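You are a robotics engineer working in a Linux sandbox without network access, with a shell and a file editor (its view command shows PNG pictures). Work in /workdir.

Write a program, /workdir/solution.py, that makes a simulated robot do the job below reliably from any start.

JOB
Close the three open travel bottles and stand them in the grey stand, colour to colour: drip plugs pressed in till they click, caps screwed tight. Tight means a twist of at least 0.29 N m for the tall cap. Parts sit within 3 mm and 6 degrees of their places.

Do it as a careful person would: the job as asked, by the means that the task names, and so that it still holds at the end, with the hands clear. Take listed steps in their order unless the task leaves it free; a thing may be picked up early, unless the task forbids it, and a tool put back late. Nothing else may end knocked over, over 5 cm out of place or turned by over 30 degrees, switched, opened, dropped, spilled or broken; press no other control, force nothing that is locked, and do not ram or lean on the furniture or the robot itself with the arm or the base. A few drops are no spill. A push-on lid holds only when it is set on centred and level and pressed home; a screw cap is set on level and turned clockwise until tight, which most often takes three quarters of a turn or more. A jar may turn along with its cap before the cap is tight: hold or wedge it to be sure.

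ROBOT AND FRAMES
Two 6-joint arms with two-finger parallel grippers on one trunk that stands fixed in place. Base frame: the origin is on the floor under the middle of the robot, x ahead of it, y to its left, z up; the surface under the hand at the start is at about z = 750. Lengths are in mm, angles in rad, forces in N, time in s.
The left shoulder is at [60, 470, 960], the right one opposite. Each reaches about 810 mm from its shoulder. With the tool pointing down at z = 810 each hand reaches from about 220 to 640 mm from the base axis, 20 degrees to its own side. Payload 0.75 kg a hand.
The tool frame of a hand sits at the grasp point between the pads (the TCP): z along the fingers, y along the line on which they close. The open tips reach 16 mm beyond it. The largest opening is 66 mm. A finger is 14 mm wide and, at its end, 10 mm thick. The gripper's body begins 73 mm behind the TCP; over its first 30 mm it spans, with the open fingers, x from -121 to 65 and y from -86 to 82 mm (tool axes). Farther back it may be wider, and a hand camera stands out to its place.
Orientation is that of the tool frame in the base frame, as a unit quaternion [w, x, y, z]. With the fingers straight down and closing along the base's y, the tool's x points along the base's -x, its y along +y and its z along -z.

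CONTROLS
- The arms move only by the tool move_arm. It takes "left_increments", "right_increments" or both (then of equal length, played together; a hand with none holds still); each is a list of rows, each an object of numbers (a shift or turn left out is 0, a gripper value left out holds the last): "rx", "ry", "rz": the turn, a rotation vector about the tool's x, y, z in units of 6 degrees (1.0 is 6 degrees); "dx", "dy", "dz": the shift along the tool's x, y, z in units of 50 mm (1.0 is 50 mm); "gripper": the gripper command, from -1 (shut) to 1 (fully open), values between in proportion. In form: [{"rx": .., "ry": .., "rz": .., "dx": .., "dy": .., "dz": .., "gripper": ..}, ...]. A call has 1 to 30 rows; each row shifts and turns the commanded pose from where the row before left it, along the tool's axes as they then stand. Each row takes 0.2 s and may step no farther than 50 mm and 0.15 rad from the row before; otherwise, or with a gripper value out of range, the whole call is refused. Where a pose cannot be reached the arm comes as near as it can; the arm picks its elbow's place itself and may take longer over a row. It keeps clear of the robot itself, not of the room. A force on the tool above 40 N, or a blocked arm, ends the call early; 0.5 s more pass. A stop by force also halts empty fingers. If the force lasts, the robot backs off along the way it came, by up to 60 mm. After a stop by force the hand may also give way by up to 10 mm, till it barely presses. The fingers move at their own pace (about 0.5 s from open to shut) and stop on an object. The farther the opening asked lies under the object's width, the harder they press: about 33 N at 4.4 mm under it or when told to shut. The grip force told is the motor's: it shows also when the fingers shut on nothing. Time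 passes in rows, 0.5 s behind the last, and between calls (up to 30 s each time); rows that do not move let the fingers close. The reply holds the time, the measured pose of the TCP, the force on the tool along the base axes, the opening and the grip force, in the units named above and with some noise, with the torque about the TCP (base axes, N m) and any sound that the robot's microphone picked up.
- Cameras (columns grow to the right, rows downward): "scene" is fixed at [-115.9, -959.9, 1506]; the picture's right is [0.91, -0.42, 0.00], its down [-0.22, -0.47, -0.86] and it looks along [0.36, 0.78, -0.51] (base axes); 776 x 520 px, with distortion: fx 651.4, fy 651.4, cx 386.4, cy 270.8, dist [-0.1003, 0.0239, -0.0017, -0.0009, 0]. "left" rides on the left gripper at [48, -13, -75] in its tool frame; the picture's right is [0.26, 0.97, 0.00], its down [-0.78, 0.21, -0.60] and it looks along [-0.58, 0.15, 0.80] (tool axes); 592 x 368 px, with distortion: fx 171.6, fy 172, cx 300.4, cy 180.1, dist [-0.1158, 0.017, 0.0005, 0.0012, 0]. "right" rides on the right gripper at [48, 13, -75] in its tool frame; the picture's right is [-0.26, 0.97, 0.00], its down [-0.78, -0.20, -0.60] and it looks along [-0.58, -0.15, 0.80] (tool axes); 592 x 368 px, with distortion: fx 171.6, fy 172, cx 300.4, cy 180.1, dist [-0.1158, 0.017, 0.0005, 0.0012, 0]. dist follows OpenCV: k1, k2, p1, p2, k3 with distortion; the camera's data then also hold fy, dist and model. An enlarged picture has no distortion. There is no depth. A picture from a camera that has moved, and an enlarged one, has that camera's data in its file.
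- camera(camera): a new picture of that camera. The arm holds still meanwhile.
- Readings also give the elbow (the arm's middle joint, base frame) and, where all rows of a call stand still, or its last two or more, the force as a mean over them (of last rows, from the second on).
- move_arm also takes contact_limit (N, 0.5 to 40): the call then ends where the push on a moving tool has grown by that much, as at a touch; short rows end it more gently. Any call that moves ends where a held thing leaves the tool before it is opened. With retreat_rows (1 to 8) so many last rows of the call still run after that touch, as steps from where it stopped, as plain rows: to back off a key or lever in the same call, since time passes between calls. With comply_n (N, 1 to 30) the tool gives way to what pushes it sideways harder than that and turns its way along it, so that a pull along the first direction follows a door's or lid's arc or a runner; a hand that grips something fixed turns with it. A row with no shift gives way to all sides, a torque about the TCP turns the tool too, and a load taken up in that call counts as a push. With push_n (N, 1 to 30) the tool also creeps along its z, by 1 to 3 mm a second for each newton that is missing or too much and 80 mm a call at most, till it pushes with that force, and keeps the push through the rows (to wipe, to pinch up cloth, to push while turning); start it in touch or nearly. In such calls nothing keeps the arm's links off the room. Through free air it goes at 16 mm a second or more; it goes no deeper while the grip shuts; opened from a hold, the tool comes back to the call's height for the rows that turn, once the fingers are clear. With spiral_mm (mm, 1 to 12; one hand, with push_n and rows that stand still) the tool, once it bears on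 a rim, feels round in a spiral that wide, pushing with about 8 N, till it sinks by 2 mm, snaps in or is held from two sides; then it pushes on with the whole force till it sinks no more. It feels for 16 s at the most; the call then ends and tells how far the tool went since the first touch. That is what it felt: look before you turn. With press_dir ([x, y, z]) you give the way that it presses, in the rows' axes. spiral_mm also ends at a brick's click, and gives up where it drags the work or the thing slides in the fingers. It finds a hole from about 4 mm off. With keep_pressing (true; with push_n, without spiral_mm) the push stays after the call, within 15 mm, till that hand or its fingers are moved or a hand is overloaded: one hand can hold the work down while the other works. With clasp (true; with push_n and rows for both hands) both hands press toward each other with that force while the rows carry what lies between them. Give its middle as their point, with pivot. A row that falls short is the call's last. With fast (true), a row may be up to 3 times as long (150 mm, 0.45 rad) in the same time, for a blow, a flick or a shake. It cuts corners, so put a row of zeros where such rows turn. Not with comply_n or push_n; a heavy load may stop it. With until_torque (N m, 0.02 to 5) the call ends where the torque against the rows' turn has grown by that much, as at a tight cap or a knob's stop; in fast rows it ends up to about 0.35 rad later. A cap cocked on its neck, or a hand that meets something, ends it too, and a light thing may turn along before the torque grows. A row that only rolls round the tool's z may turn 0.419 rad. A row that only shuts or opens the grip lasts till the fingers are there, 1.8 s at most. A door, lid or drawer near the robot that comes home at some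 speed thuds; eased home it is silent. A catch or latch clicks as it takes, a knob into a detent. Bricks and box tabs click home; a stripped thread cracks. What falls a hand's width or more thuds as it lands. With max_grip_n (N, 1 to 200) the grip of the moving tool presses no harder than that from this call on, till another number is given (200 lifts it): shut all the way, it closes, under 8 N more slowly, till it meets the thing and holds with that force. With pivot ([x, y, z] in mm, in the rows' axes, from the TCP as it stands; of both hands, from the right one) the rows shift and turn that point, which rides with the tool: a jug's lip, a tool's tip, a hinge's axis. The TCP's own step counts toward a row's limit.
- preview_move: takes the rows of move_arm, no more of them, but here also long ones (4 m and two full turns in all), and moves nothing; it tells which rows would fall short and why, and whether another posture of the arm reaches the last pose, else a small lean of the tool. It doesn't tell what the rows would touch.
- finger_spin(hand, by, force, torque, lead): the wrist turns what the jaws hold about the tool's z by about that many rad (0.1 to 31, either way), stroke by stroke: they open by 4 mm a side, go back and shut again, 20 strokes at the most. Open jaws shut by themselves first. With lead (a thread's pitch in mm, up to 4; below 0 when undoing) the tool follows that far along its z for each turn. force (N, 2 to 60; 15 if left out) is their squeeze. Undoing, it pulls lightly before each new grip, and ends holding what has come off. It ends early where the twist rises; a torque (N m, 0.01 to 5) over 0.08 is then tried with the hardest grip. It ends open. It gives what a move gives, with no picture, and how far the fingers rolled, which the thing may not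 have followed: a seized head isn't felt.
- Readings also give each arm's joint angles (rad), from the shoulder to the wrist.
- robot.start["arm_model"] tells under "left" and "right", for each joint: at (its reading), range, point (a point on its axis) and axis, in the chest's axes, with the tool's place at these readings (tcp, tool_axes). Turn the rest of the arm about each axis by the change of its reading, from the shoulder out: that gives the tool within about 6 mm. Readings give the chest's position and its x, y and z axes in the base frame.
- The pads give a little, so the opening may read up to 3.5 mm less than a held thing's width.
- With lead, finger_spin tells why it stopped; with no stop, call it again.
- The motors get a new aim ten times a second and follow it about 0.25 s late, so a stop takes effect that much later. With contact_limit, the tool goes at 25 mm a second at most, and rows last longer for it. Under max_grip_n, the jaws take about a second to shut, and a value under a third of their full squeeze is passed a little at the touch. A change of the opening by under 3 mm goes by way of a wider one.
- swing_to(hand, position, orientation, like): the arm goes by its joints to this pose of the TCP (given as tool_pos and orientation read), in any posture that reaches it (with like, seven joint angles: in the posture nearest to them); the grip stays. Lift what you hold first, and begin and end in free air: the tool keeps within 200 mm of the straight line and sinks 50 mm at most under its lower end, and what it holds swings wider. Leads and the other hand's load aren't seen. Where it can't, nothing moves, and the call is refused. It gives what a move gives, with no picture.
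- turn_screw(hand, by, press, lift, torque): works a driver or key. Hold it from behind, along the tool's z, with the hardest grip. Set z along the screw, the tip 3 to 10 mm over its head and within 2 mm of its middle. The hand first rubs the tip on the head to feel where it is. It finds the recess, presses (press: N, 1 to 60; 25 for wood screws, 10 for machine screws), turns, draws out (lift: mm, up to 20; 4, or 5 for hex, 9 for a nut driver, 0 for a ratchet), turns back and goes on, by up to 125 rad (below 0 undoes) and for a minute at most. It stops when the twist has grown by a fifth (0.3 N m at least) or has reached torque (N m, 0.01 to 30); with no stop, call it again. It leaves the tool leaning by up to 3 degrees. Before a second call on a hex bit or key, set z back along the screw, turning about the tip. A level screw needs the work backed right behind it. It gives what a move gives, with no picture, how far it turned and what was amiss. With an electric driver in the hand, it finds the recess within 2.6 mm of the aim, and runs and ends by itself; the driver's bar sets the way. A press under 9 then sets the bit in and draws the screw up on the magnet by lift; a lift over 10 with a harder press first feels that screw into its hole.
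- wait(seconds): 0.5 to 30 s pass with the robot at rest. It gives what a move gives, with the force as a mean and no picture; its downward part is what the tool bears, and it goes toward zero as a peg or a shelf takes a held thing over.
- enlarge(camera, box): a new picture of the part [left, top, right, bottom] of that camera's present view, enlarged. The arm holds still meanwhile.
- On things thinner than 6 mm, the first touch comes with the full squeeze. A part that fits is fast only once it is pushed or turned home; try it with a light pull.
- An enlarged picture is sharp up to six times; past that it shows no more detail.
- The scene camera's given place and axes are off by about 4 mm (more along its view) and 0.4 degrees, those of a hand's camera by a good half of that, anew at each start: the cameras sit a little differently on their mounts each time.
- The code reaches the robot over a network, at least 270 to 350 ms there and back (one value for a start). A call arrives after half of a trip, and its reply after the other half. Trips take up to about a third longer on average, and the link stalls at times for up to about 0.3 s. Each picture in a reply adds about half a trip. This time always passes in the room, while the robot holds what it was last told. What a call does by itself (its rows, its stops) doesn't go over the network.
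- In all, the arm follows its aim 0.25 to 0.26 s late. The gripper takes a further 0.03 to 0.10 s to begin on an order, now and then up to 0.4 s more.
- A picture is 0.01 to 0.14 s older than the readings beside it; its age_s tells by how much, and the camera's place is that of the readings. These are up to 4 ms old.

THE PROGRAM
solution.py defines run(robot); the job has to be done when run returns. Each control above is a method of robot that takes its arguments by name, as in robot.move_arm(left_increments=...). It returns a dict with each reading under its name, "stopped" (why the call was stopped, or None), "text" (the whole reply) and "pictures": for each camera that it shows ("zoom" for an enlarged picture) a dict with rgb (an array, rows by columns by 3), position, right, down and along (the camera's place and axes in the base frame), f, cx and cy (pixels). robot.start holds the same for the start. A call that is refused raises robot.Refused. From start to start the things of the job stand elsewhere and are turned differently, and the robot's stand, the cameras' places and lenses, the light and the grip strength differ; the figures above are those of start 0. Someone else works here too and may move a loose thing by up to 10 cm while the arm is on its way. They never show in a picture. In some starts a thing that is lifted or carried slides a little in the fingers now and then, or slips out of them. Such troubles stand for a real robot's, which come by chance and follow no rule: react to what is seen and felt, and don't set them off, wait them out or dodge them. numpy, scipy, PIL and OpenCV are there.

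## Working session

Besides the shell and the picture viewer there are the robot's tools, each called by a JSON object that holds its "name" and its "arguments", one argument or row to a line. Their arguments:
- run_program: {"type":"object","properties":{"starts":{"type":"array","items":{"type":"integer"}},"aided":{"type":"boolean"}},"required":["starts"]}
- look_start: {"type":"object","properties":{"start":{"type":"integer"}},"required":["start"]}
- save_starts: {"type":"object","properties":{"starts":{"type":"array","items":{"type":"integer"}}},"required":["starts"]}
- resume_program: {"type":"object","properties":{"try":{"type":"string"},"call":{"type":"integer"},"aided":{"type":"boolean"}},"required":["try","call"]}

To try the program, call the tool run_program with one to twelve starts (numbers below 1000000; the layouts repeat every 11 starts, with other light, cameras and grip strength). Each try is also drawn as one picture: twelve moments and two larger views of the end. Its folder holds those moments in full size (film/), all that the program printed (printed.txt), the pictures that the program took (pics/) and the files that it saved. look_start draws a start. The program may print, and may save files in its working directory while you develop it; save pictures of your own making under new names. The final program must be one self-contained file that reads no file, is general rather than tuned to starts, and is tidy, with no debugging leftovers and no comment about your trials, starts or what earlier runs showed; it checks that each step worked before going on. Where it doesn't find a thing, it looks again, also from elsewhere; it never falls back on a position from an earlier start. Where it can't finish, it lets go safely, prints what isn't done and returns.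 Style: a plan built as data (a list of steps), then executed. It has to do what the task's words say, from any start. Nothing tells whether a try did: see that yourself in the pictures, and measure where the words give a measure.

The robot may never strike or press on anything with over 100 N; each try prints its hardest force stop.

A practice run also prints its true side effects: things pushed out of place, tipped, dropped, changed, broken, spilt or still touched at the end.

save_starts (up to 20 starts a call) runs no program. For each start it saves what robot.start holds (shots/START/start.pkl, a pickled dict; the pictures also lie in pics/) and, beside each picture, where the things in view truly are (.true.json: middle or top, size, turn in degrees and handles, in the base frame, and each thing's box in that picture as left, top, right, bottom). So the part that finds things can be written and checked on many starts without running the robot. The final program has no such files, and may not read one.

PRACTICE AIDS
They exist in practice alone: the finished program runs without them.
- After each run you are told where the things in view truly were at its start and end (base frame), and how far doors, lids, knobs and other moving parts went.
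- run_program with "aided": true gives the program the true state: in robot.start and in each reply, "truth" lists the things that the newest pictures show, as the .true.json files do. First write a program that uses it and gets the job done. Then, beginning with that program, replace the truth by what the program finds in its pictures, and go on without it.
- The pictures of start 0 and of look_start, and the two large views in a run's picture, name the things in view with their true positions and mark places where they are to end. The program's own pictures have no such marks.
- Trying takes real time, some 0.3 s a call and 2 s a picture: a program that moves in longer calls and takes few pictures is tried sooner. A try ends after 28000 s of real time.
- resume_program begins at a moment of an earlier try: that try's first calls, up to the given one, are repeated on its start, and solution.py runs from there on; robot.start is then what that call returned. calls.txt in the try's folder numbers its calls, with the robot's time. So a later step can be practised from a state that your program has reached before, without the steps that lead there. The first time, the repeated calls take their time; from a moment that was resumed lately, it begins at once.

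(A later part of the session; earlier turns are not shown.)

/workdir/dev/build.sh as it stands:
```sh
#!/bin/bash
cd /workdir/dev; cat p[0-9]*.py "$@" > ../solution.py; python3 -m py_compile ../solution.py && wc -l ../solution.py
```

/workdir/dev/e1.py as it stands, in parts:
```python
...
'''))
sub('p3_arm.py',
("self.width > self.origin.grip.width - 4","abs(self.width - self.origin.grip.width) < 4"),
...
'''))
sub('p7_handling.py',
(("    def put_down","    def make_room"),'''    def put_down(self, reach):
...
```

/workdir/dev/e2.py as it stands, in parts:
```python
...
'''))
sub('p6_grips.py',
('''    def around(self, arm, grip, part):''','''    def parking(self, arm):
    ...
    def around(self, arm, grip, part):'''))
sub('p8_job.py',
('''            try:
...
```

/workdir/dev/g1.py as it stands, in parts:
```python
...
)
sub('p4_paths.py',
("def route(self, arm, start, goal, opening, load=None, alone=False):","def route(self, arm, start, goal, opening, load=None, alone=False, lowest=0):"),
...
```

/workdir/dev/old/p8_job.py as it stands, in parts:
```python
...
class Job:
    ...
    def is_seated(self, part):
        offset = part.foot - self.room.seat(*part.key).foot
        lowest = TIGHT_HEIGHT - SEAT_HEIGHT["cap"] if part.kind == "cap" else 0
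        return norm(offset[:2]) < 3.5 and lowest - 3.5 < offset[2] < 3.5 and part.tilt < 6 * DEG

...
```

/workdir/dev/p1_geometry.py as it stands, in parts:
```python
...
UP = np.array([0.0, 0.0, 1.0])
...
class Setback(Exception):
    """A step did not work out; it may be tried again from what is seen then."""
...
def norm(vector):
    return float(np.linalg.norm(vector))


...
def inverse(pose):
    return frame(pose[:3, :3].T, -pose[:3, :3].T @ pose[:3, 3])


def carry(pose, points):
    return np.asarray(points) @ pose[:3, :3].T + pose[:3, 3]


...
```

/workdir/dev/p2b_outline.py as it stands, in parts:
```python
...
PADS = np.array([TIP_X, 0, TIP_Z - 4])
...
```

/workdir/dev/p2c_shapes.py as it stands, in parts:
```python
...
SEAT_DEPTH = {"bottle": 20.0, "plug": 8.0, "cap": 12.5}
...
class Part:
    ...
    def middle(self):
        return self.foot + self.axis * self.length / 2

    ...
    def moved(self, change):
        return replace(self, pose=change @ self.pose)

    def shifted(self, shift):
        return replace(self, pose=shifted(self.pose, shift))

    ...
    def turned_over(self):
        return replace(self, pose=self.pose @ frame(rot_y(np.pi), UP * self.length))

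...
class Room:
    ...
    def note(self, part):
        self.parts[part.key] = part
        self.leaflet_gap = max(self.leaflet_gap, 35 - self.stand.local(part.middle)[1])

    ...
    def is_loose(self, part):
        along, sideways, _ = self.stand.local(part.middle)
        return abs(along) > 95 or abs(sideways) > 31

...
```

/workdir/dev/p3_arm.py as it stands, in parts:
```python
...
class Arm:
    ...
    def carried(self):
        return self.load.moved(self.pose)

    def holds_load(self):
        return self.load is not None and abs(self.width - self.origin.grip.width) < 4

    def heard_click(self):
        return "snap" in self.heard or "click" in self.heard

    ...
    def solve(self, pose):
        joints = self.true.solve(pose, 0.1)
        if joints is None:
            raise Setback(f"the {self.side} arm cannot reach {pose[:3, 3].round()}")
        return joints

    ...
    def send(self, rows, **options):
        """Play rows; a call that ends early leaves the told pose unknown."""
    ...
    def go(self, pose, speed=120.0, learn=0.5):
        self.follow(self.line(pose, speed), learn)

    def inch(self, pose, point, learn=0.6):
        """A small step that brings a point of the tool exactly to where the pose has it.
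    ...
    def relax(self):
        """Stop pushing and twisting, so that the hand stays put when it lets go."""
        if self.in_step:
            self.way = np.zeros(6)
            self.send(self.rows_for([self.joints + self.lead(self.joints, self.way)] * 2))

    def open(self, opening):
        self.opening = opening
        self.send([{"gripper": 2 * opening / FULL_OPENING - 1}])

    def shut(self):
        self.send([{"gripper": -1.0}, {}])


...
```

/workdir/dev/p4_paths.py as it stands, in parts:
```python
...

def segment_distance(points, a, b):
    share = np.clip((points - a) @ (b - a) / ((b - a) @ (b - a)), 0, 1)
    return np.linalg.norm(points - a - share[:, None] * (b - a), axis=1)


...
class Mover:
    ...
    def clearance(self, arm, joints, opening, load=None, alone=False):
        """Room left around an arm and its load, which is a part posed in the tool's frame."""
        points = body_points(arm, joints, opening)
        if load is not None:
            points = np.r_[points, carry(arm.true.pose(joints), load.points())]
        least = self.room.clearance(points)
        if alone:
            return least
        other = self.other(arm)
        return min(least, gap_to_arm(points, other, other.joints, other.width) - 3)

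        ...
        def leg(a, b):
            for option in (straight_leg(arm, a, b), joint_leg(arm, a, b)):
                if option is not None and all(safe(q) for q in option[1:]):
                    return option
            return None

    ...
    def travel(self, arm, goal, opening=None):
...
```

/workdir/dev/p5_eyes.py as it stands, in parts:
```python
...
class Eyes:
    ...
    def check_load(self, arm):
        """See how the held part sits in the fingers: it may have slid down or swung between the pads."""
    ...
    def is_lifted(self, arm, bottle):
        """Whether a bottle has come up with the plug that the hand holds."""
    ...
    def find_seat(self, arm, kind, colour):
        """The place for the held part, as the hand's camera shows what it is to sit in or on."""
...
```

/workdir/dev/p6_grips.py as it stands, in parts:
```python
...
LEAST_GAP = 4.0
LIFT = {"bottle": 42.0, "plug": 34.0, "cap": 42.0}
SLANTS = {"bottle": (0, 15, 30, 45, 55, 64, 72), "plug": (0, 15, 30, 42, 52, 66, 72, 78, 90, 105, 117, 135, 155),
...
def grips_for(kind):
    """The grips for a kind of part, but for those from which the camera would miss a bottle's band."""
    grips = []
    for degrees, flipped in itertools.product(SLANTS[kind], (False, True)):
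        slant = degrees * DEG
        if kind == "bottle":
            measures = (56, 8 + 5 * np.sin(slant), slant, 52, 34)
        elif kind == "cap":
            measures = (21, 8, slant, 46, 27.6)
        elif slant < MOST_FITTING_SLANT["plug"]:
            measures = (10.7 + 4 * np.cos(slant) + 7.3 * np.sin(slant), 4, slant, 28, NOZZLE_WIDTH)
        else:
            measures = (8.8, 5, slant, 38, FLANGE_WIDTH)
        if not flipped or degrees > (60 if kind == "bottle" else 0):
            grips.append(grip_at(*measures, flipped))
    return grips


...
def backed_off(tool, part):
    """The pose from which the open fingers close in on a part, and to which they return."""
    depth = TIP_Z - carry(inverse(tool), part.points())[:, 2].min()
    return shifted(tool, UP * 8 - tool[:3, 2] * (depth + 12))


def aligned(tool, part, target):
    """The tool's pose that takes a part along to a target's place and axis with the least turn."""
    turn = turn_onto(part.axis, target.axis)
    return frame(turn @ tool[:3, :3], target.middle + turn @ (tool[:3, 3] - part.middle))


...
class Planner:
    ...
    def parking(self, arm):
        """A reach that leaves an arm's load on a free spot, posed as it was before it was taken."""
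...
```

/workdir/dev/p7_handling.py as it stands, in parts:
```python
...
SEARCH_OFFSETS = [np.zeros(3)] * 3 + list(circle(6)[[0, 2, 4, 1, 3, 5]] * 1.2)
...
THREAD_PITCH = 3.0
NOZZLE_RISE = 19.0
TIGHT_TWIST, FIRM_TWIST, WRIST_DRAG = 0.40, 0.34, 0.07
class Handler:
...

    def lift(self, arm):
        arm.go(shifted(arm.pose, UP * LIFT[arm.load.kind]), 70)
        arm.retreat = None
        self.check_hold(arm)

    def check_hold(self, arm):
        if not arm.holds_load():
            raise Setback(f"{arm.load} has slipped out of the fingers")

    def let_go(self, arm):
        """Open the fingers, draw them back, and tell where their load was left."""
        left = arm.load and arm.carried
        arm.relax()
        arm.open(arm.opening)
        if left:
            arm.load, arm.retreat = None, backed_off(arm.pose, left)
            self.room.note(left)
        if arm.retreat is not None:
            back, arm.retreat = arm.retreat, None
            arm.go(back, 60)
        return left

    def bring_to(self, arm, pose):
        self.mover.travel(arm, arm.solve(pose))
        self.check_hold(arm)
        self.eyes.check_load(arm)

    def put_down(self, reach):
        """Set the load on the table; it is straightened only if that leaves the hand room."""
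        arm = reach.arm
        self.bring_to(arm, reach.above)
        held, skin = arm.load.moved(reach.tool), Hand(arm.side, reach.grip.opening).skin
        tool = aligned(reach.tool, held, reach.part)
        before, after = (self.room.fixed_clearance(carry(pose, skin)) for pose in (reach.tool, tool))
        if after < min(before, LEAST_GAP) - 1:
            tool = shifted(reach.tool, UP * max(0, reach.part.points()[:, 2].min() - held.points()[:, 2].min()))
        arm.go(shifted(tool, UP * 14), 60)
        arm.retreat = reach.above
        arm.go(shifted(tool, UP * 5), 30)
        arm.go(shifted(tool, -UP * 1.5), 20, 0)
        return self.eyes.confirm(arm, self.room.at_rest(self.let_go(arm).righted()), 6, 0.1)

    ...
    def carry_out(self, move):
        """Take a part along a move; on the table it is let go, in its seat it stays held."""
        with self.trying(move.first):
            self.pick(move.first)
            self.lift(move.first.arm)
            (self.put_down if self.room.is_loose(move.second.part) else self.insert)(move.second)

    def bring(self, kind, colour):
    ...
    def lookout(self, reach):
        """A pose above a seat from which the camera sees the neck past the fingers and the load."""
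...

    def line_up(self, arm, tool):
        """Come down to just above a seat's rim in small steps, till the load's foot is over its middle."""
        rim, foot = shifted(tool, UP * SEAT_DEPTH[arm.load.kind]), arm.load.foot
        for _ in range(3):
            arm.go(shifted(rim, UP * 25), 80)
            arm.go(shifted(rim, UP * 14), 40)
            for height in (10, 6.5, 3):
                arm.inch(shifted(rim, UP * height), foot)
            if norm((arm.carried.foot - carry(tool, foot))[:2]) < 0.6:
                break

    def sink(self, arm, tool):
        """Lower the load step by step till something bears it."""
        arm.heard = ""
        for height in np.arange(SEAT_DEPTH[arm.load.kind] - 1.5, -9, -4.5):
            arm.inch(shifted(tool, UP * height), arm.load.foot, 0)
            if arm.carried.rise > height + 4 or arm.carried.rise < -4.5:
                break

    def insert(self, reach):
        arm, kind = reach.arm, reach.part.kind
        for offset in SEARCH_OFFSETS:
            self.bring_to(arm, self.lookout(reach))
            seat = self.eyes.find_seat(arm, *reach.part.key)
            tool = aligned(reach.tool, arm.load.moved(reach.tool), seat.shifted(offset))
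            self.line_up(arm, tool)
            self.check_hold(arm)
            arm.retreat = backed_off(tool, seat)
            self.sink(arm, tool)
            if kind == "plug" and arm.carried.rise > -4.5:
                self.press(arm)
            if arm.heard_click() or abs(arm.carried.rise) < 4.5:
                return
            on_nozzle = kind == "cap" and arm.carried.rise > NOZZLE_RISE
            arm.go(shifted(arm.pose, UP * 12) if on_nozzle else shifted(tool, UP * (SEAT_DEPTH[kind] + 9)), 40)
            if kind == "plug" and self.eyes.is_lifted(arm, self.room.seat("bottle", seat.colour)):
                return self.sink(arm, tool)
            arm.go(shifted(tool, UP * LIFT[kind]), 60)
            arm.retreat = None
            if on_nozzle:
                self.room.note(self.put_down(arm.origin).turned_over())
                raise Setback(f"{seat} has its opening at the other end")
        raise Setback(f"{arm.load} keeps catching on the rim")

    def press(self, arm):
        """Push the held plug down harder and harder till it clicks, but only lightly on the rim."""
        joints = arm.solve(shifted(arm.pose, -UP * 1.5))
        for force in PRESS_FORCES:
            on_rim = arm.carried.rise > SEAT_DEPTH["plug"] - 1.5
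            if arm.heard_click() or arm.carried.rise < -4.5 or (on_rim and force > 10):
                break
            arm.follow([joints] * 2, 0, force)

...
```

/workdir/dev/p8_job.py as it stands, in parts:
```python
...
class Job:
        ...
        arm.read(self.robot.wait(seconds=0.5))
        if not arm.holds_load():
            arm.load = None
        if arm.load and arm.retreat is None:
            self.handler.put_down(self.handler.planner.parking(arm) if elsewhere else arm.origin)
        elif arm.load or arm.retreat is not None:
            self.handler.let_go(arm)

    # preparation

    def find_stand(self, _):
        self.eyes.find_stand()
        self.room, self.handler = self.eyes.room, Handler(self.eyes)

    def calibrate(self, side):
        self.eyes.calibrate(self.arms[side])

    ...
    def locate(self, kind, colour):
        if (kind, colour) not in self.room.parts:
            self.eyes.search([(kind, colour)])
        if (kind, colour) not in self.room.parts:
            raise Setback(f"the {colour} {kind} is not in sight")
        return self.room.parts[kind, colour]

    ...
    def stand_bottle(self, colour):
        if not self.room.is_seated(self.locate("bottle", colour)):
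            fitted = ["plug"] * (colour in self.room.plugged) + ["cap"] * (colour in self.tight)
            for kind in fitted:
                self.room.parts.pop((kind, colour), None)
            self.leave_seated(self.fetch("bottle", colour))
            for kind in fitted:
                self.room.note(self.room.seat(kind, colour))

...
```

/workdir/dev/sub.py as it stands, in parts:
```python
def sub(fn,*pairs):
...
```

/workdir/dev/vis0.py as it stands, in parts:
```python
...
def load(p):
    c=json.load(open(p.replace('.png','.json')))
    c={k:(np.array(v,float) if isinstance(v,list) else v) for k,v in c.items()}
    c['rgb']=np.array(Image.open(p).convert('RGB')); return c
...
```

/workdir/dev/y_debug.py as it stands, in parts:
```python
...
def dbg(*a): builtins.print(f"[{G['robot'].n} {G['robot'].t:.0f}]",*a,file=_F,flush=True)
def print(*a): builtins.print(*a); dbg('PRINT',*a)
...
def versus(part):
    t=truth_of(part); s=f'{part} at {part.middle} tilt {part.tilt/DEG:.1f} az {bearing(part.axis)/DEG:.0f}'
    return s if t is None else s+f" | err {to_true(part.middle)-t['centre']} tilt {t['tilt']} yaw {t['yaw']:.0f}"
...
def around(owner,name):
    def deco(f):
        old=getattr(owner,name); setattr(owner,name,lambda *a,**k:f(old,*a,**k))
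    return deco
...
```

```bash
cd /workdir/dev; cat > ed3.py <<'E'
from sub import sub
sub('p3_arm.py',
('''        return self.load is not None and abs(self.width - self.origin.grip.width) < 4
''','''        return self.load is not None and 3 < self.width < self.origin.grip.width + 4

    def slide_at(self, pose):
        """How much lower the load hangs at a pose than it would if it had not slid in the fingers."""
        taken = self.origin.part.moved(inverse(self.origin.tool))
        return max(0.0, taken.moved(pose).middle[2] - self.load.moved(pose).middle[2])

    def is_borne(self, pose):
        """Whether something keeps the hand from coming down to a pose."""
        lag = self.pose[2, 3] - pose[2, 3]
        return lag > 9 or (lag > 4 and self.force[2] > 8)
'''))
sub('p4_paths.py',
('''            points = np.r_[points, carry(arm.true.pose(joints), load.points())]
''','''            carried = carry(arm.true.pose(joints), load.points())
            points = np.r_[points, carried, carried - UP * ROOM_TO_SLIDE * (load.kind == "bottle")]
'''),
('''def segment_distance(''','''ROOM_TO_SLIDE = 12.0


def segment_distance('''))
sub('p6_grips.py',
('LIFT = {"bottle": 42.0','LIFT = {"bottle": 48.0'),
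('measures = (56, 8 + 5','measures = (50, 8 + 5'))
sub('p7_handling.py',
(('''    def lift(self, arm):''','''    def let_go('''),'''    def lift(self, arm):
        """Raise the load; one that sinks out of its grip on the way is stood down again at once."""
        start = arm.pose
        arm.go(shifted(start, UP * LIFT[arm.load.kind]), 70)
        if arm.holds_load() and arm.width < arm.origin.grip.width - 4:
            for height in np.arange(LIFT[arm.load.kind] - 4, -6, -4):
                arm.inch(shifted(start, UP * height), PADS, 0)
                if arm.is_borne(shifted(start, UP * height)):
                    break
            arm.load = arm.origin.part.moved(inverse(arm.pose))
            raise Setback(f"{arm.load} has slid out of its grip")
        arm.retreat = None
        (self.watch_load if arm.load.kind == "bottle" else self.check_hold)(arm)

    def check_hold(self, arm):
        if not arm.holds_load():
            raise Setback(f"{arm.load} has slipped out of the fingers")

    def watch_load(self, arm):
        """Look at the load, and raise the hand by as much as the load has slid down in the fingers."""
        self.check_hold(arm)
        height = arm.carried.middle[2]
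        self.eyes.check_load(arm)
        slide = height - arm.carried.middle[2]
        if slide > 5:
            arm.go(shifted(arm.pose, UP * slide), 60)

'''),
('''        self.mover.travel(arm, arm.solve(pose))
        self.check_hold(arm)
        self.eyes.check_load(arm)
''','''        self.mover.travel(arm, arm.solve(shifted(pose, UP * arm.slide_at(pose))))
        self.watch_load(arm)
'''),
('''            tool = shifted(reach.tool, UP * max(0, reach.part.points()[:, 2].min() - held.points()[:, 2].min()))
        arm.go(shifted(tool, UP * 14), 60)
        arm.retreat = reach.above
''','''            sunk = reach.part.points()[:, 2].min() - held.points()[:, 2].min()
            tool = shifted(reach.tool, UP * max(0, sunk))
        arm.go(shifted(tool, UP * 14), 60)
        arm.retreat = shifted(tool, UP * LIFT[held.kind])
'''),
('''            (self.put_down if self.room.is_loose(move.second.part) else self.insert)(move.second)
''','''            self.deliver(move.second)

    def deliver(self, reach):
        (self.put_down if self.room.is_loose(reach.part) else self.insert)(reach)
'''),
(('''    def line_up(self, arm, tool):''','''    def sink('''),'''    def line_up(self, arm, tool):
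        """Come down to just above a seat's rim in small steps, till the load's foot is over its middle.

        Tells whether the load got there without meeting anything.
        """
        rim, foot = shifted(tool, UP * SEAT_DEPTH[arm.load.kind]), arm.load.foot
        for _ in range(3):
            for height, speed in ((25, 80), (14, 40), (10, None), (6.5, None), (3, None)):
                pose = shifted(rim, UP * height)
                arm.go(pose, speed) if speed else arm.inch(pose, foot)
                if arm.is_borne(pose):
                    return False
            if norm((arm.carried.foot - carry(tool, foot))[:2]) < 0.6:
                break
        return True

'''),
(('''    def insert(self, reach):''','''    def press(self'''),'''    def insert(self, reach):
        """Fit the load into its seat, looking again and aiming a little aside each time it catches."""
        arm, kind = reach.arm, reach.part.kind
        for offset in SEARCH_OFFSETS:
            self.bring_to(arm, self.lookout(reach))
            seat = self.eyes.find_seat(arm, *reach.part.key)
            tool = aligned(reach.tool, arm.load.moved(reach.tool), seat.shifted(offset))
            lined_up = self.line_up(arm, tool)
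            self.check_hold(arm)
            if lined_up:
                arm.retreat = backed_off(tool, seat)
                self.sink(arm, tool)
                if kind == "plug" and arm.carried.rise > -4.5:
                    self.press(arm)
                if arm.heard_click() or abs(arm.carried.rise) < 4.5:
                    return
            rise = arm.carried.rise
            arm.go(shifted(tool, UP * (max(rise, SEAT_DEPTH[kind]) + 9)), 40)
            if kind == "plug" and lined_up and self.eyes.is_lifted(arm, self.room.seat("bottle", seat.colour)):
                return self.sink(arm, tool)
            arm.go(shifted(tool, UP * max(LIFT[kind], rise + 20)), 60)
            arm.retreat = None
            if kind == "cap" and NOZZLE_RISE[0] < rise < NOZZLE_RISE[1]:
                self.room.note(self.put_down(arm.origin).turned_over())
                raise Setback(f"{seat} has its opening at the other end")
        raise Setback(f"{arm.load} keeps catching on the rim")

'''),
('NOZZLE_RISE = 19.0','NOZZLE_RISE = (19.0, 32.0)'))
sub('p8_job.py',
(('''        if not arm.holds_load():
            arm.load = None''','''    # preparation'''),'''        if arm.load and not arm.holds_load():
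            arm.load, arm.retreat = None, shifted(arm.pose, UP * 50)
        if arm.load and arm.retreat is None:
            reach = self.handler.planner.parking(arm) if elsewhere else arm.origin
            (self.handler.deliver if arm.load.kind == "bottle" else self.handler.put_down)(reach)
        if arm.load or arm.retreat is not None:
            self.handler.let_go(arm)

'''),
('''        if not self.room.is_seated(self.locate("bottle", colour)):
            fitted''','''        bottle = self.locate("bottle", colour)
        if not self.room.is_seated(bottle):
            self.room.note(replace(bottle, capped=colour in self.tight))
            fitted'''))
E
python3 ed3.py; python3 d1.py "range(11)" > o2.txt 2>&1; python3 - <<'E'
import re
for a,b in zip(open('o1.txt'),open('o2.txt')):
    f=lambda l:' '.join(re.sub(r' \d+s','',x) for x in l.strip().split(' | ') if x.startswith(('b','HOME','NOR','FAIL','ASIDE')))
    if f(a)!=f(b): print(a[:8],f(a),'  =>  ',f(b))
E
```

```text
3 green  b: l g30 lean30 c0.0+0.4   =>   b: l g30 lean30 c0.1+0.4
3 pink d b: l g30 lean30 c0.1+0.0   =>   b: l g30 lean30 c0.2+0.0
4 blue d b: l g30 lean30 c0.2+0.0   =>   b: l g30 lean30 c0.3+0.0
7 green  b: r g30 lean30 c0.0+0.1   =>   b: r g30 lean30 c0.0+0.2
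7 blue d b: r g15 lean15 c0.0+1.0   =>   b: r g45 lean45 c0.5+1.2
8 green  b: l g30 lean30 c0.4+0.0   =>   b: l g30 lean30 c0.5+0.0
9 green  b: l g15 lean15 c0.0+1.0   =>   b: l g45 lean45 c0.4+1.2
```

```bash
cd /workdir/dev; cat > z_trouble.py <<'E'

# practice overlay: made-up slides and losses, to exercise the recovery
T=dict(slides=None,drop=False,done=set())
def _rng():
    if 'rng' not in T: T['rng']=np.random.default_rng(int(abs(sum(G['robot'].start['left_tool_pos']))*10))
    return T['rng']
@around(Handler,'lift')
def _(old,self,arm):
    rng=_rng(); load=arm.load
    if load.kind=='bottle':
        key=(load.key,load.capped); n=T.setdefault('n',Counter()); n[key]+=1
        s=rng.choice([18,24,44] if n[key]==1 else [0,17])
        if s==44 and not load.capped: s=38
        blind=rng.choice(['no','late','blind']) if s<30 else 'no'
        dbg('TROUBLE slide',s,blind,load,load.capped)
        if s:
            arm.relax(); arm.open(arm.opening); arm.go(shifted(arm.pose,UP*s),40); arm.shut()
        T['skip']={'no':0,'late':1,'blind':2}[blind]
        LIFT['bottle']-=s
        try: return old(self,arm)
        finally: LIFT['bottle']+=s
    old(self,arm)
    if load.key not in T['done'] and rng.random()<0.5: T['drop']=True
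    T['done'].add(load.key)
@around(Eyes,'check_load')
def _(old,self,arm):
    if T.get('skip',0)>0: T['skip']-=1; return dbg('  (look skipped)')
    old(self,arm)
@around(Arm,'glide')
def _(old,self,leg):
    if T['drop'] and self.load and len(leg)>3:
        k=int(_rng().integers(1,len(leg)-1)); old(self,leg[:k+1]); T['drop']=False
        dbg('TROUBLE drop',versus(self.carried)); self.send([{'gripper':2*(self.width+8)/66-1}]); self.shut(); leg=leg[k:]
    old(self,leg)
E
./build.sh y_debug.py z_trouble.py
```

```text
2695 ../solution.py
```

{"name": "run_program", "arguments": {
  "starts": [26,50,12,21,9,2],
  "aided": true
}}

```text
start 26: the program ran to its end; ended at 725 s after 429 calls; force stops 0; side effects: none; picture: runs/018_start26/film.png
truly, at the start (base frame, mm): blue-banded bottle middle [439.0, 164.0, 796.0], turned -116.0 degrees; pink-banded bottle middle [644.0, -90.0, 796.0], turned 123.0 degrees; green-banded bottle middle [596.0, 128.0, 796.0], turned -35.0 degrees; drip plug middle [526.0, -396.0, 761.0], turned -110.0 degrees; tall cap middle [362.0, 115.0, 766.0], turned -76.0 degrees; drip plug middle [625.0, 9.0, 761.0], turned 39.0 degrees; tall cap middle [325.0, -109.0, 764.0], turned -80.0 degrees; drip plug middle [559.0, -194.0, 767.0], turned 75.0 degrees; tall cap middle [326.0, 14.0, 764.0], turned 82.0 degrees; bottle stand middle [448.0, -111.0, 769.0], turned -90.0 degrees; bottle board middle [483.0, -121.0, 758.0], turned -90.0 degrees; lens box middle [408.0, 385.0, 759.0], turned -86.0 degrees; wipes box middle [513.0, 380.0, 758.0], turned -95.0 degrees
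truly, at the end (base frame, mm): blue-banded bottle middle [439.0, 164.0, 796.0], turned -116.0 degrees; pink-banded bottle middle [644.0, -90.0, 796.0], turned 123.0 degrees; green-banded bottle middle [450.0, -112.0, 808.0], turned -19.0 degrees; drip plug middle [526.0, -396.0, 761.0], turned -110.0 degrees; drip plug middle [625.0, 9.0, 761.0], turned 39.0 degrees; tall cap middle [325.0, -109.0, 764.0], turned -80.0 degrees; tall cap middle [450.0, -112.0, 856.0], turned 58.0 degrees; bottle stand middle [449.0, -112.0, 769.0], turned -90.0 degrees; bottle board middle [483.0, -121.0, 758.0], turned -90.0 degrees; bottle leaflet middle [820.0, -108.0, 883.0], turned -79.0 degrees
e the bottles")] if undone else job.execute(job.closing_plan())
                                                                         ~~~~~~~~~~~^^^^^^^^^^^^^^^^^^^^
  File "solution.py", line 2407, in execute
    if (blocked and not step.tidies_up) or not self.attempt(step):
                                               ~~~~~~~~~~~~^^^^^^
  File "solution.py", line 2588, in <lambda>
    old=getattr(owner,name); setattr(owner,name,lambda *a,**k:f(old,*a,**k))
                                                              ~^^^^^^^^^^^^
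  File "solution.py", line 2651, in _
    G['job']=self; dbg('STEP',step); r=old(self,step); save(); return r
                                       ~~~^^^^^^^^^^^
  File "solution.py", line 2416, in attempt
    getattr(self, step.action)(step.subject)
    ~~~~~~~~~~~~~~~~~~~~~~~~~~^^^^^^^^^^^^^^
  File "solution.py", line 2493, in move_home
    self.stand_bottle(colour)
    ~~~~~~~~~~~~~~~~~^^^^^^^^
  File "solution.py", line 2483, in stand_bottle
    self.leave_seated(self.fetch("bottle", colour))
                      ~~~~~~~~~~^^^^^^^^^^^^^^^^^^
  File "solution.py", line 2469, in fetch
    return self.handler.bring(kind, colour)
           ~~~~~~~~~~~~~~~~~~^^^^^^^^^^^^^^
  File "solution.py", line 2218, in bring
    move = self.make_room(lambda: self.planner.toward_seat(self.room.parts[kind, colour]))
  File "solution.py", line 2196, in make_room
    move = plan()
  File "solution.py", line 2218, in <lambda>
    move = self.make_room(lambda: self.planner.toward_seat(self.room.parts[kind, colour]))
                                  ~~~~~~~~~~~~~~~~~~~~~~~~^^^^^^^^^^^^^^^^^^^^^^^^^^^^^^^
  File "solution.py", line 2588, in <lambda>
    old=getattr(owner,name); setattr(owner,name,lambda *a,**k:f(old,*a,**k))
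                                                              ~^^^^^^^^^^^^
  File "solution.py", line 2647, in _
    m=old(self,*a); f,s=m.first,m.second
  File "solution.py", line 1991, in toward_seat
    here, there = self.reaches([part]), self.goals(part, spots)
                  ~~~~~~~~~~~~^^^^^^^^
  File "solution.py", line 1928, in reaches
    found = [self.reach(*key, part, turn, LIFT[kind])
             ~~~~~~~~~~^^^^^^^^^^^^^^^^^^^^^^^^^^^^^^
  File "solution.py", line 1899, in reach
    path, poses = [], [shifted(tool, UP * lift)] * (lift > 0) + [backed_off(tool, part), tool]
                      ~~~~~~~~~~~~~~~~~~~~~~~~~~~^~~~~~~~~~~~
TypeError: can't multiply sequence by non-int of type 'numpy.bool'

start 50: the program ran to its end; ended at 492 s after 305 calls; force stops 0; side effects: none; picture: runs/018_start50/film.png
truly, at the start (base frame, mm): blue-banded bottle middle [626.0, 81.0, 796.0], turned 8.0 degrees; pink-banded bottle middle [524.0, 276.0, 802.0], turned -111.0 degrees; green-banded bottle middle [460.0, 298.0, 802.0], turned 115.0 degrees; drip plug middle [284.0, 259.0, 761.0], turned 180.0 degrees; tall cap middle [486.0, -132.0, 766.0], turned 108.0 degrees; drip plug middle [568.0, -9.0, 764.0], turned -61.0 degrees; tall cap middle [290.0, 81.0, 766.0], turned -6.0 degrees; drip plug middle [550.0, 123.0, 767.0], turned 137.0 degrees; tall cap middle [539.0, -149.0, 766.0], turned -18.0 degrees; bottle stand middle [398.0, 139.0, 769.0], turned -90.0 degrees; bottle board middle [433.0, 129.0, 758.0], turned -90.0 degrees; washed cap middle [361.0, -335.0, 767.0], turned -90.0 degrees; washed cap middle [361.0, -395.0, 767.0], turned -90.0 degrees; short peg middle [468.0, -350.0, 780.0], turned -90.0 degrees
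truly, at the end (base frame, mm): blue-banded bottle middle [400.0, 140.0, 808.0], turned 25.0 degrees; pink-banded bottle middle [525.0, 276.0, 802.0], turned -111.0 degrees; green-banded bottle middle [461.0, 298.0, 802.0], turned 115.0 degrees; tall cap middle [400.0, 140.0, 856.0], turned 120.0 degrees; drip plug middle [569.0, -9.0, 764.0], turned -60.0 degrees; tall cap middle [290.0, 81.0, 766.0], turned -6.0 degrees; drip plug middle [551.0, 123.0, 767.0], turned 137.0 degrees; tall cap middle [539.0, -149.0, 766.0], turned -18.0 degrees; bottle stand middle [400.0, 140.0, 769.0], turned -90.0 degrees; bottle board middle [434.0, 129.0, 758.0], turned -90.0 degrees; bottle leaflet middle [808.0, 97.0, 883.0], turned -84.0 degrees
e the bottles")] if undone else job.execute(job.closing_plan())
                                                                         ~~~~~~~~~~~^^^^^^^^^^^^^^^^^^^^
  File "solution.py", line 2407, in execute
    if (blocked and not step.tidies_up) or not self.attempt(step):
                                               ~~~~~~~~~~~~^^^^^^
  File "solution.py", line 2588, in <lambda>
    old=getattr(owner,name); setattr(owner,name,lambda *a,**k:f(old,*a,**k))
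                                                              ~^^^^^^^^^^^^
  File "solution.py", line 2651, in _
    G['job']=self; dbg('STEP',step); r=old(self,step); save(); return r
                                       ~~~^^^^^^^^^^^
  File "solution.py", line 2416, in attempt
    getattr(self, step.action)(step.subject)
    ~~~~~~~~~~~~~~~~~~~~~~~~~~^^^^^^^^^^^^^^
  File "solution.py", line 2493, in move_home
    self.stand_bottle(colour)
    ~~~~~~~~~~~~~~~~~^^^^^^^^
  File "solution.py", line 2483, in stand_bottle
    self.leave_seated(self.fetch("bottle", colour))
                      ~~~~~~~~~~^^^^^^^^^^^^^^^^^^
  File "solution.py", line 2469, in fetch
    return self.handler.bring(kind, colour)
           ~~~~~~~~~~~~~~~~~~^^^^^^^^^^^^^^
  File "solution.py", line 2218, in bring
    move = self.make_room(lambda: self.planner.toward_seat(self.room.parts[kind, colour]))
  File "solution.py", line 2196, in make_room
    move = plan()
  File "solution.py", line 2218, in <lambda>
    move = self.make_room(lambda: self.planner.toward_seat(self.room.parts[kind, colour]))
                                  ~~~~~~~~~~~~~~~~~~~~~~~~^^^^^^^^^^^^^^^^^^^^^^^^^^^^^^^
  File "solution.py", line 2588, in <lambda>
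    old=getattr(owner,name); setattr(owner,name,lambda *a,**k:f(old,*a,**k))
                                                              ~^^^^^^^^^^^^
  File "solution.py", line 2647, in _
    m=old(self,*a); f,s=m.first,m.second
  File "solution.py", line 1991, in toward_seat
    here, there = self.reaches([part]), self.goals(part, spots)
                  ~~~~~~~~~~~~^^^^^^^^
  File "solution.py", line 1928, in reaches
    found = [self.reach(*key, part, turn, LIFT[kind])
             ~~~~~~~~~~^^^^^^^^^^^^^^^^^^^^^^^^^^^^^^
  File "solution.py", line 1899, in reach
    path, poses = [], [shifted(tool, UP * lift)] * (lift > 0) + [backed_off(tool, part), tool]
                      ~~~~~~~~~~~~~~~~~~~~~~~~~~~^~~~~~~~~~~~
TypeError: can't multiply sequence by non-int of type 'numpy.bool'

start 12: the program ran to its end; ended at 1199 s after 834 calls; force stops 0; side effects: none; picture: runs/018_start12/film.png
truly, at the start (base frame, mm): blue-banded bottle middle [399.0, 142.0, 796.0], turned 174.0 degrees; pink-banded bottle middle [437.0, -260.0, 802.0], turned -65.0 degrees; green-banded bottle middle [546.0, -169.0, 802.0], turned -29.0 degrees; drip plug middle [447.0, -361.0, 759.0], turned -141.0 degrees; tall cap middle [589.0, -53.0, 766.0], turned -98.0 degrees; drip plug middle [458.0, -42.0, 767.0], turned 66.0 degrees; tall cap middle [313.0, -300.0, 772.0], turned 130.0 degrees; drip plug middle [330.0, -152.0, 767.0], turned -41.0 degrees; tall cap middle [455.0, 64.0, 772.0], turned -22.0 degrees; bottle stand middle [398.0, -111.0, 769.0], turned -90.0 degrees; bottle board middle [433.0, -121.0, 758.0], turned -90.0 degrees; lens box middle [358.0, 385.0, 759.0], turned -86.0 degrees; wipes box middle [463.0, 380.0, 758.0],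 turned -95.0 degrees
truly, at the end (base frame, mm): blue-banded bottle middle [399.0, 142.0, 796.0], turned 174.0 degrees; pink-banded bottle middle [437.0, -260.0, 802.0], turned -65.0 degrees; green-banded bottle middle [398.0, -111.0, 808.0], turned -14.0 degrees; drip plug middle [447.0, -361.0, 759.0], turned -141.0 degrees; tall cap middle [589.0, -53.0, 766.0], turned -98.0 degrees; drip plug middle [458.0, -42.0, 767.0], turned 66.0 degrees; tall cap middle [313.0, -300.0, 772.0], turned 130.0 degrees; drip plug middle [398.0, -111.0, 858.0], turned -54.0 degrees; tall cap middle [417.0, -60.0, 798.0], turned -23.0 degrees; bottle brush middle [428.0, -645.0, 812.0], turned -90.0 degrees; washed cap middle [361.0, -585.0, 767.0], turned -90.0 degrees; lens box middle [358.0, 385.0, 759.0], turned -86.0 degrees; short peg middle [468.0, -600.0, 780.0], turned -90.0 degrees; wipes box middle [463.0, 380.0, 758.0], turned -95.0 degrees; washed cap middle [361.0, -645.0, 767.0], turned -90.0 degrees; long peg middle [543.0, -585.0, 795.0], turned -90.0 degrees
e the bottles")] if undone else job.execute(job.closing_plan())
                                                                         ~~~~~~~~~~~^^^^^^^^^^^^^^^^^^^^
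  File "solution.py", line 2407, in execute
    if (blocked and not step.tidies_up) or not self.attempt(step):
                                               ~~~~~~~~~~~~^^^^^^
  File "solution.py", line 2588, in <lambda>
    old=getattr(owner,name); setattr(owner,name,lambda *a,**k:f(old,*a,**k))
                                                              ~^^^^^^^^^^^^
  File "solution.py", line 2651, in _
    G['job']=self; dbg('STEP',step); r=old(self,step); save(); return r
                                       ~~~^^^^^^^^^^^
  File "solution.py", line 2416, in attempt
    getattr(self, step.action)(step.subject)
    ~~~~~~~~~~~~~~~~~~~~~~~~~~^^^^^^^^^^^^^^
  File "solution.py", line 2493, in move_home
    self.stand_bottle(colour)
    ~~~~~~~~~~~~~~~~~^^^^^^^^
  File "solution.py", line 2483, in stand_bottle
    self.leave_seated(self.fetch("bottle", colour))
                      ~~~~~~~~~~^^^^^^^^^^^^^^^^^^
  File "solution.py", line 2469, in fetch
    return self.handler.bring(kind, colour)
           ~~~~~~~~~~~~~~~~~~^^^^^^^^^^^^^^
  File "solution.py", line 2218, in bring
    move = self.make_room(lambda: self.planner.toward_seat(self.room.parts[kind, colour]))
  File "solution.py", line 2196, in make_room
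    move = plan()
  File "solution.py", line 2218, in <lambda>
    move = self.make_room(lambda: self.planner.toward_seat(self.room.parts[kind, colour]))
                                  ~~~~~~~~~~~~~~~~~~~~~~~~^^^^^^^^^^^^^^^^^^^^^^^^^^^^^^^
  File "solution.py", line 2588, in <lambda>
    old=getattr(owner,name); setattr(owner,name,lambda *a,**k:f(old,*a,**k))
                                                              ~^^^^^^^^^^^^
  File "solution.py", line 2647, in _
    m=old(self,*a); f,s=m.first,m.second
  File "solution.py", line 1991, in toward_seat
    here, there = self.reaches([part]), self.goals(part, spots)
                  ~~~~~~~~~~~~^^^^^^^^
  File "solution.py", line 1928, in reaches
    found = [self.reach(*key, part, turn, LIFT[kind])
             ~~~~~~~~~~^^^^^^^^^^^^^^^^^^^^^^^^^^^^^^
  File "solution.py", line 1899, in reach
    path, poses = [], [shifted(tool, UP * lift)] * (lift > 0) + [backed_off(tool, part), tool]
                      ~~~~~~~~~~~~~~~~~~~~~~~~~~~^~~~~~~~~~~~
TypeError: can't multiply sequence by non-int of type 'numpy.bool'

start 21: the program ran to its end; ended at 252 s after 148 calls; force stops 0; side effects: none; picture: runs/018_start21/film.png
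truly, at the start (base frame, mm): blue-banded bottle middle [593.0, -108.0, 796.0], turned -132.0 degrees; pink-banded bottle middle [535.0, 229.0, 802.0], turned 144.0 degrees; green-banded bottle middle [540.0, 77.0, 802.0], turned 129.0 degrees; drip plug middle [414.0, -110.0, 759.0], turned -34.0 degrees; tall cap middle [463.0, 21.0, 772.0], turned 98.0 degrees; drip plug middle [518.0, 175.0, 767.0], turned 97.0 degrees; tall cap middle [465.0, 94.0, 772.0], turned 67.0 degrees; drip plug middle [498.0, -103.0, 759.0], turned -17.0 degrees; tall cap middle [316.0, 29.0, 772.0], turned -57.0 degrees; bottle stand middle [398.0, 139.0, 769.0], turned -90.0 degrees; bottle board middle [433.0, 129.0, 758.0], turned -90.0 degrees; washed cap middle [361.0, -335.0, 767.0], turned -90.0 degrees; washed cap middle [361.0, -395.0, 767.0], turned -90.0 degrees; short peg middle [468.0, -350.0, 780.0], turned -90.0 degrees; long peg middle [543.0, -335.0, 795.0], turned -90.0 degrees
truly, at the end (base frame, mm): blue-banded bottle middle [594.0, -108.0, 796.0], turned -134.0 degrees; pink-banded bottle middle [535.0, 229.0, 802.0], turned 144.0 degrees; green-banded bottle middle [540.0, 77.0, 802.0], turned 129.0 degrees; drip plug middle [414.0, -110.0, 759.0], turned -34.0 degrees; tall cap middle [463.0, 21.0, 772.0], turned 98.0 degrees; drip plug middle [518.0, 175.0, 767.0], turned 97.0 degrees; tall cap middle [465.0, 94.0, 772.0], turned 67.0 degrees; drip plug middle [498.0, -103.0, 759.0], turned -17.0 degrees; tall cap middle [316.0, 29.0, 772.0], turned -57.0 degrees; bottle brush middle [428.0, -395.0, 812.0], turned -90.0 degrees; washed cap middle [361.0, -455.0, 767.0], turned -90.0 degrees; washed cap middle [361.0, -395.0, 767.0], turned -90.0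 degrees; short peg middle [468.0, -440.0, 780.0], turned -90.0 degrees; washed cap middle [361.0, -335.0, 767.0], turned -90.0 degrees; short peg middle [468.0, -350.0, 780.0], turned -90.0 degrees; peg board middle [453.0, -395.0, 764.0], turned -90.0 degrees
ot)
         ~~~~^^^^^^^
  File "solution.py", line 2539, in run
    undone = undone + [Step("", "", "close the bottles")] if undone else job.execute(job.closing_plan())
                                                                         ~~~~~~~~~~~^^^^^^^^^^^^^^^^^^^^
  File "solution.py", line 2407, in execute
    if (blocked and not step.tidies_up) or not self.attempt(step):
                                               ~~~~~~~~~~~~^^^^^^
  File "solution.py", line 2588, in <lambda>
    old=getattr(owner,name); setattr(owner,name,lambda *a,**k:f(old,*a,**k))
                                                              ~^^^^^^^^^^^^
  File "solution.py", line 2651, in _
    G['job']=self; dbg('STEP',step); r=old(self,step); save(); return r
                                       ~~~^^^^^^^^^^^
  File "solution.py", line 2416, in attempt
    getattr(self, step.action)(step.subject)
    ~~~~~~~~~~~~~~~~~~~~~~~~~~^^^^^^^^^^^^^^
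  File "solution.py", line 2483, in stand_bottle
    self.leave_seated(self.fetch("bottle", colour))
                      ~~~~~~~~~~^^^^^^^^^^^^^^^^^^
  File "solution.py", line 2469, in fetch
    return self.handler.bring(kind, colour)
           ~~~~~~~~~~~~~~~~~~^^^^^^^^^^^^^^
  File "solution.py", line 2218, in bring
    move = self.make_room(lambda: self.planner.toward_seat(self.room.parts[kind, colour]))
  File "solution.py", line 2196, in make_room
    move = plan()
  File "solution.py", line 2218, in <lambda>
    move = self.make_room(lambda: self.planner.toward_seat(self.room.parts[kind, colour]))
                                  ~~~~~~~~~~~~~~~~~~~~~~~~^^^^^^^^^^^^^^^^^^^^^^^^^^^^^^^
  File "solution.py", line 2588, in <lambda>
    old=getattr(owner,name); setattr(owner,name,lambda *a,**k:f(old,*a,**k))
                                                              ~^^^^^^^^^^^^
  File "solution.py", line 2647, in _
    m=old(self,*a); f,s=m.first,m.second
  File "solution.py", line 1991, in toward_seat
    here, there = self.reaches([part]), self.goals(part, spots)
                  ~~~~~~~~~~~~^^^^^^^^
  File "solution.py", line 1928, in reaches
    found = [self.reach(*key, part, turn, LIFT[kind])
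             ~~~~~~~~~~^^^^^^^^^^^^^^^^^^^^^^^^^^^^^^
  File "solution.py", line 1899, in reach
    path, poses = [], [shifted(tool, UP * lift)] * (lift > 0) + [backed_off(tool, part), tool]
                      ~~~~~~~~~~~~~~~~~~~~~~~~~~~^~~~~~~~~~~~
TypeError: can't multiply sequence by non-int of type 'numpy.bool'

start 9: the program ran to its end; ended at 739 s after 456 calls; force stops 0; side effects: none; picture: runs/018_start9/film.png
truly, at the start (base frame, mm): blue-banded bottle middle [577.0, 123.0, 796.0], turned -132.0 degrees; pink-banded bottle middle [362.0, 310.0, 796.0], turned -84.0 degrees; green-banded bottle middle [544.0, 270.0, 796.0], turned 147.0 degrees; drip plug middle [518.0, 66.0, 767.0], turned -14.0 degrees; tall cap middle [468.0, 82.0, 772.0], turned 12.0 degrees; drip plug middle [344.0, -207.0, 759.0], turned 9.0 degrees; tall cap middle [618.0, -183.0, 766.0], turned 50.0 degrees; drip plug middle [604.0, -2.0, 761.0], turned -81.0 degrees; tall cap middle [479.0, -269.0, 766.0], turned 164.0 degrees; bottle stand middle [398.0, 39.0, 769.0], turned -90.0 degrees; bottle board middle [433.0, 29.0, 758.0], turned -90.0 degrees; washed cap middle [361.0, -435.0, 767.0], turned -90.0 degrees; short peg middle [468.0, -450.0, 780.0], turned -90.0 degrees; bottle brush middle [428.0, -495.0, 812.0], turned -90.0 degrees; long peg middle [543.0, -435.0, 795.0], turned -90.0 degrees; washed cap middle [361.0, -495.0, 767.0], turned -90.0 degrees
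truly, at the end (base frame, mm): blue-banded bottle middle [400.0, 100.0, 808.0], turned -147.0 degrees; pink-banded bottle middle [362.0, 310.0, 796.0], turned -84.0 degrees; green-banded bottle middle [544.0, 270.0, 796.0], turned 147.0 degrees; tall cap middle [400.0, 100.0, 856.0], turned -127.0 degrees; drip plug middle [344.0, -207.0, 759.0], turned 9.0 degrees; tall cap middle [618.0, -183.0, 766.0], turned 50.0 degrees; drip plug middle [604.0, -2.0, 761.0], turned -81.0 degrees; tall cap middle [479.0, -269.0, 766.0], turned 164.0 degrees; bottle stand middle [399.0, 39.0, 769.0], turned -90.0 degrees; bottle board middle [433.0, 29.0, 758.0], turned -90.0 degrees; bottle leaflet middle [809.0, 60.0, 883.0], turned -85.0 degrees
ot)
         ~~~~^^^^^^^
  File "solution.py", line 2539, in run
    undone = undone + [Step("", "", "close the bottles")] if undone else job.execute(job.closing_plan())
                                                                         ~~~~~~~~~~~^^^^^^^^^^^^^^^^^^^^
  File "solution.py", line 2407, in execute
    if (blocked and not step.tidies_up) or not self.attempt(step):
                                               ~~~~~~~~~~~~^^^^^^
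  File "solution.py", line 2588, in <lambda>
    old=getattr(owner,name); setattr(owner,name,lambda *a,**k:f(old,*a,**k))
                                                              ~^^^^^^^^^^^^
  File "solution.py", line 2651, in _
    G['job']=self; dbg('STEP',step); r=old(self,step); save(); return r
                                       ~~~^^^^^^^^^^^
  File "solution.py", line 2416, in attempt
    getattr(self, step.action)(step.subject)
    ~~~~~~~~~~~~~~~~~~~~~~~~~~^^^^^^^^^^^^^^
  File "solution.py", line 2483, in stand_bottle
    self.leave_seated(self.fetch("bottle", colour))
                      ~~~~~~~~~~^^^^^^^^^^^^^^^^^^
  File "solution.py", line 2469, in fetch
    return self.handler.bring(kind, colour)
           ~~~~~~~~~~~~~~~~~~^^^^^^^^^^^^^^
  File "solution.py", line 2218, in bring
    move = self.make_room(lambda: self.planner.toward_seat(self.room.parts[kind, colour]))
  File "solution.py", line 2196, in make_room
    move = plan()
  File "solution.py", line 2218, in <lambda>
    move = self.make_room(lambda: self.planner.toward_seat(self.room.parts[kind, colour]))
                                  ~~~~~~~~~~~~~~~~~~~~~~~~^^^^^^^^^^^^^^^^^^^^^^^^^^^^^^^
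  File "solution.py", line 2588, in <lambda>
    old=getattr(owner,name); setattr(owner,name,lambda *a,**k:f(old,*a,**k))
                                                              ~^^^^^^^^^^^^
  File "solution.py", line 2647, in _
    m=old(self,*a); f,s=m.first,m.second
  File "solution.py", line 1991, in toward_seat
    here, there = self.reaches([part]), self.goals(part, spots)
                  ~~~~~~~~~~~~^^^^^^^^
  File "solution.py", line 1928, in reaches
    found = [self.reach(*key, part, turn, LIFT[kind])
             ~~~~~~~~~~^^^^^^^^^^^^^^^^^^^^^^^^^^^^^^
  File "solution.py", line 1899, in reach
    path, poses = [], [shifted(tool, UP * lift)] * (lift > 0) + [backed_off(tool, part), tool]
                      ~~~~~~~~~~~~~~~~~~~~~~~~~~~^~~~~~~~~~~~
TypeError: can't multiply sequence by non-int of type 'numpy.bool'

start 2: the program ran to its end; ended at 744 s after 360 calls; force stops 0; side effects: none; picture: runs/018_start2/film.png
truly, at the start (base frame, mm): blue-banded bottle middle [423.0, 88.0, 802.0], turned 103.0 degrees; pink-banded bottle middle [513.0, 137.0, 802.0], turned -147.0 degrees; green-banded bottle middle [585.0, -69.0, 796.0], turned 155.0 degrees; drip plug middle [638.0, -265.0, 761.0], turned -88.0 degrees; tall cap middle [459.0, -116.0, 772.0], turned -99.0 degrees; drip plug middle [498.0, -182.0, 767.0], turned 104.0 degrees; tall cap middle [586.0, 31.0, 766.0], turned 61.0 degrees; drip plug middle [411.0, -359.0, 761.0], turned -115.0 degrees; tall cap middle [295.0, -86.0, 770.0], turned -10.0 degrees; bottle stand middle [398.0, -61.0, 769.0], turned -90.0 degrees; bottle board middle [433.0, -71.0, 758.0], turned -90.0 degrees; lens box middle [358.0, 435.0, 759.0], turned -86.0 degrees; wipes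 box middle [463.0, 430.0, 758.0], turned -95.0 degrees
truly, at the end (base frame, mm): blue-banded bottle middle [423.0, 88.0, 802.0], turned 103.0 degrees; pink-banded bottle middle [513.0, 137.0, 802.0], turned -147.0 degrees; green-banded bottle middle [398.0, -120.0, 808.0], turned 95.0 degrees; drip plug middle [638.0, -265.0, 761.0], turned -88.0 degrees; tall cap middle [459.0, -116.0, 772.0], turned -99.0 degrees; drip plug middle [498.0, -182.0, 767.0], turned 104.0 degrees; tall cap middle [586.0, 31.0, 766.0], turned 61.0 degrees; drip plug middle [423.0, -209.0, 765.0], turned -34.0 degrees; tall cap middle [295.0, -86.0, 770.0], turned -10.0 degrees; bottle stand middle [398.0, -61.0, 769.0], turned -90.0 degrees; bottle board middle [433.0, -71.0, 758.0], turned -90.0 degrees; washed cap middle [361.0, -535.0, 767.0], turned -90.0 degrees
ot)
         ~~~~^^^^^^^
  File "solution.py", line 2539, in run
    undone = undone + [Step("", "", "close the bottles")] if undone else job.execute(job.closing_plan())
                                                                         ~~~~~~~~~~~^^^^^^^^^^^^^^^^^^^^
  File "solution.py", line 2407, in execute
    if (blocked and not step.tidies_up) or not self.attempt(step):
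                                               ~~~~~~~~~~~~^^^^^^
  File "solution.py", line 2588, in <lambda>
    old=getattr(owner,name); setattr(owner,name,lambda *a,**k:f(old,*a,**k))
                                                              ~^^^^^^^^^^^^
  File "solution.py", line 2651, in _
    G['job']=self; dbg('STEP',step); r=old(self,step); save(); return r
                                       ~~~^^^^^^^^^^^
  File "solution.py", line 2416, in attempt
    getattr(self, step.action)(step.subject)
    ~~~~~~~~~~~~~~~~~~~~~~~~~~^^^^^^^^^^^^^^
  File "solution.py", line 2483, in stand_bottle
    self.leave_seated(self.fetch("bottle", colour))
                      ~~~~~~~~~~^^^^^^^^^^^^^^^^^^
  File "solution.py", line 2469, in fetch
    return self.handler.bring(kind, colour)
           ~~~~~~~~~~~~~~~~~~^^^^^^^^^^^^^^
  File "solution.py", line 2218, in bring
    move = self.make_room(lambda: self.planner.toward_seat(self.room.parts[kind, colour]))
  File "solution.py", line 2196, in make_room
    move = plan()
  File "solution.py", line 2218, in <lambda>
    move = self.make_room(lambda: self.planner.toward_seat(self.room.parts[kind, colour]))
                                  ~~~~~~~~~~~~~~~~~~~~~~~~^^^^^^^^^^^^^^^^^^^^^^^^^^^^^^^
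  File "solution.py", line 2588, in <lambda>
    old=getattr(owner,name); setattr(owner,name,lambda *a,**k:f(old,*a,**k))
                                                              ~^^^^^^^^^^^^
  File "solution.py", line 2647, in _
    m=old(self,*a); f,s=m.first,m.second
  File "solution.py", line 1991, in toward_seat
    here, there = self.reaches([part]), self.goals(part, spots)
                  ~~~~~~~~~~~~^^^^^^^^
  File "solution.py", line 1928, in reaches
    found = [self.reach(*key, part, turn, LIFT[kind])
             ~~~~~~~~~~^^^^^^^^^^^^^^^^^^^^^^^^^^^^^^
  File "solution.py", line 1899, in reach
    path, poses = [], [shifted(tool, UP * lift)] * (lift > 0) + [backed_off(tool, part), tool]
                      ~~~~~~~~~~~~~~~~~~~~~~~~~~~^~~~~~~~~~~~
TypeError: can't multiply sequence by non-int of type 'numpy.bool'
```

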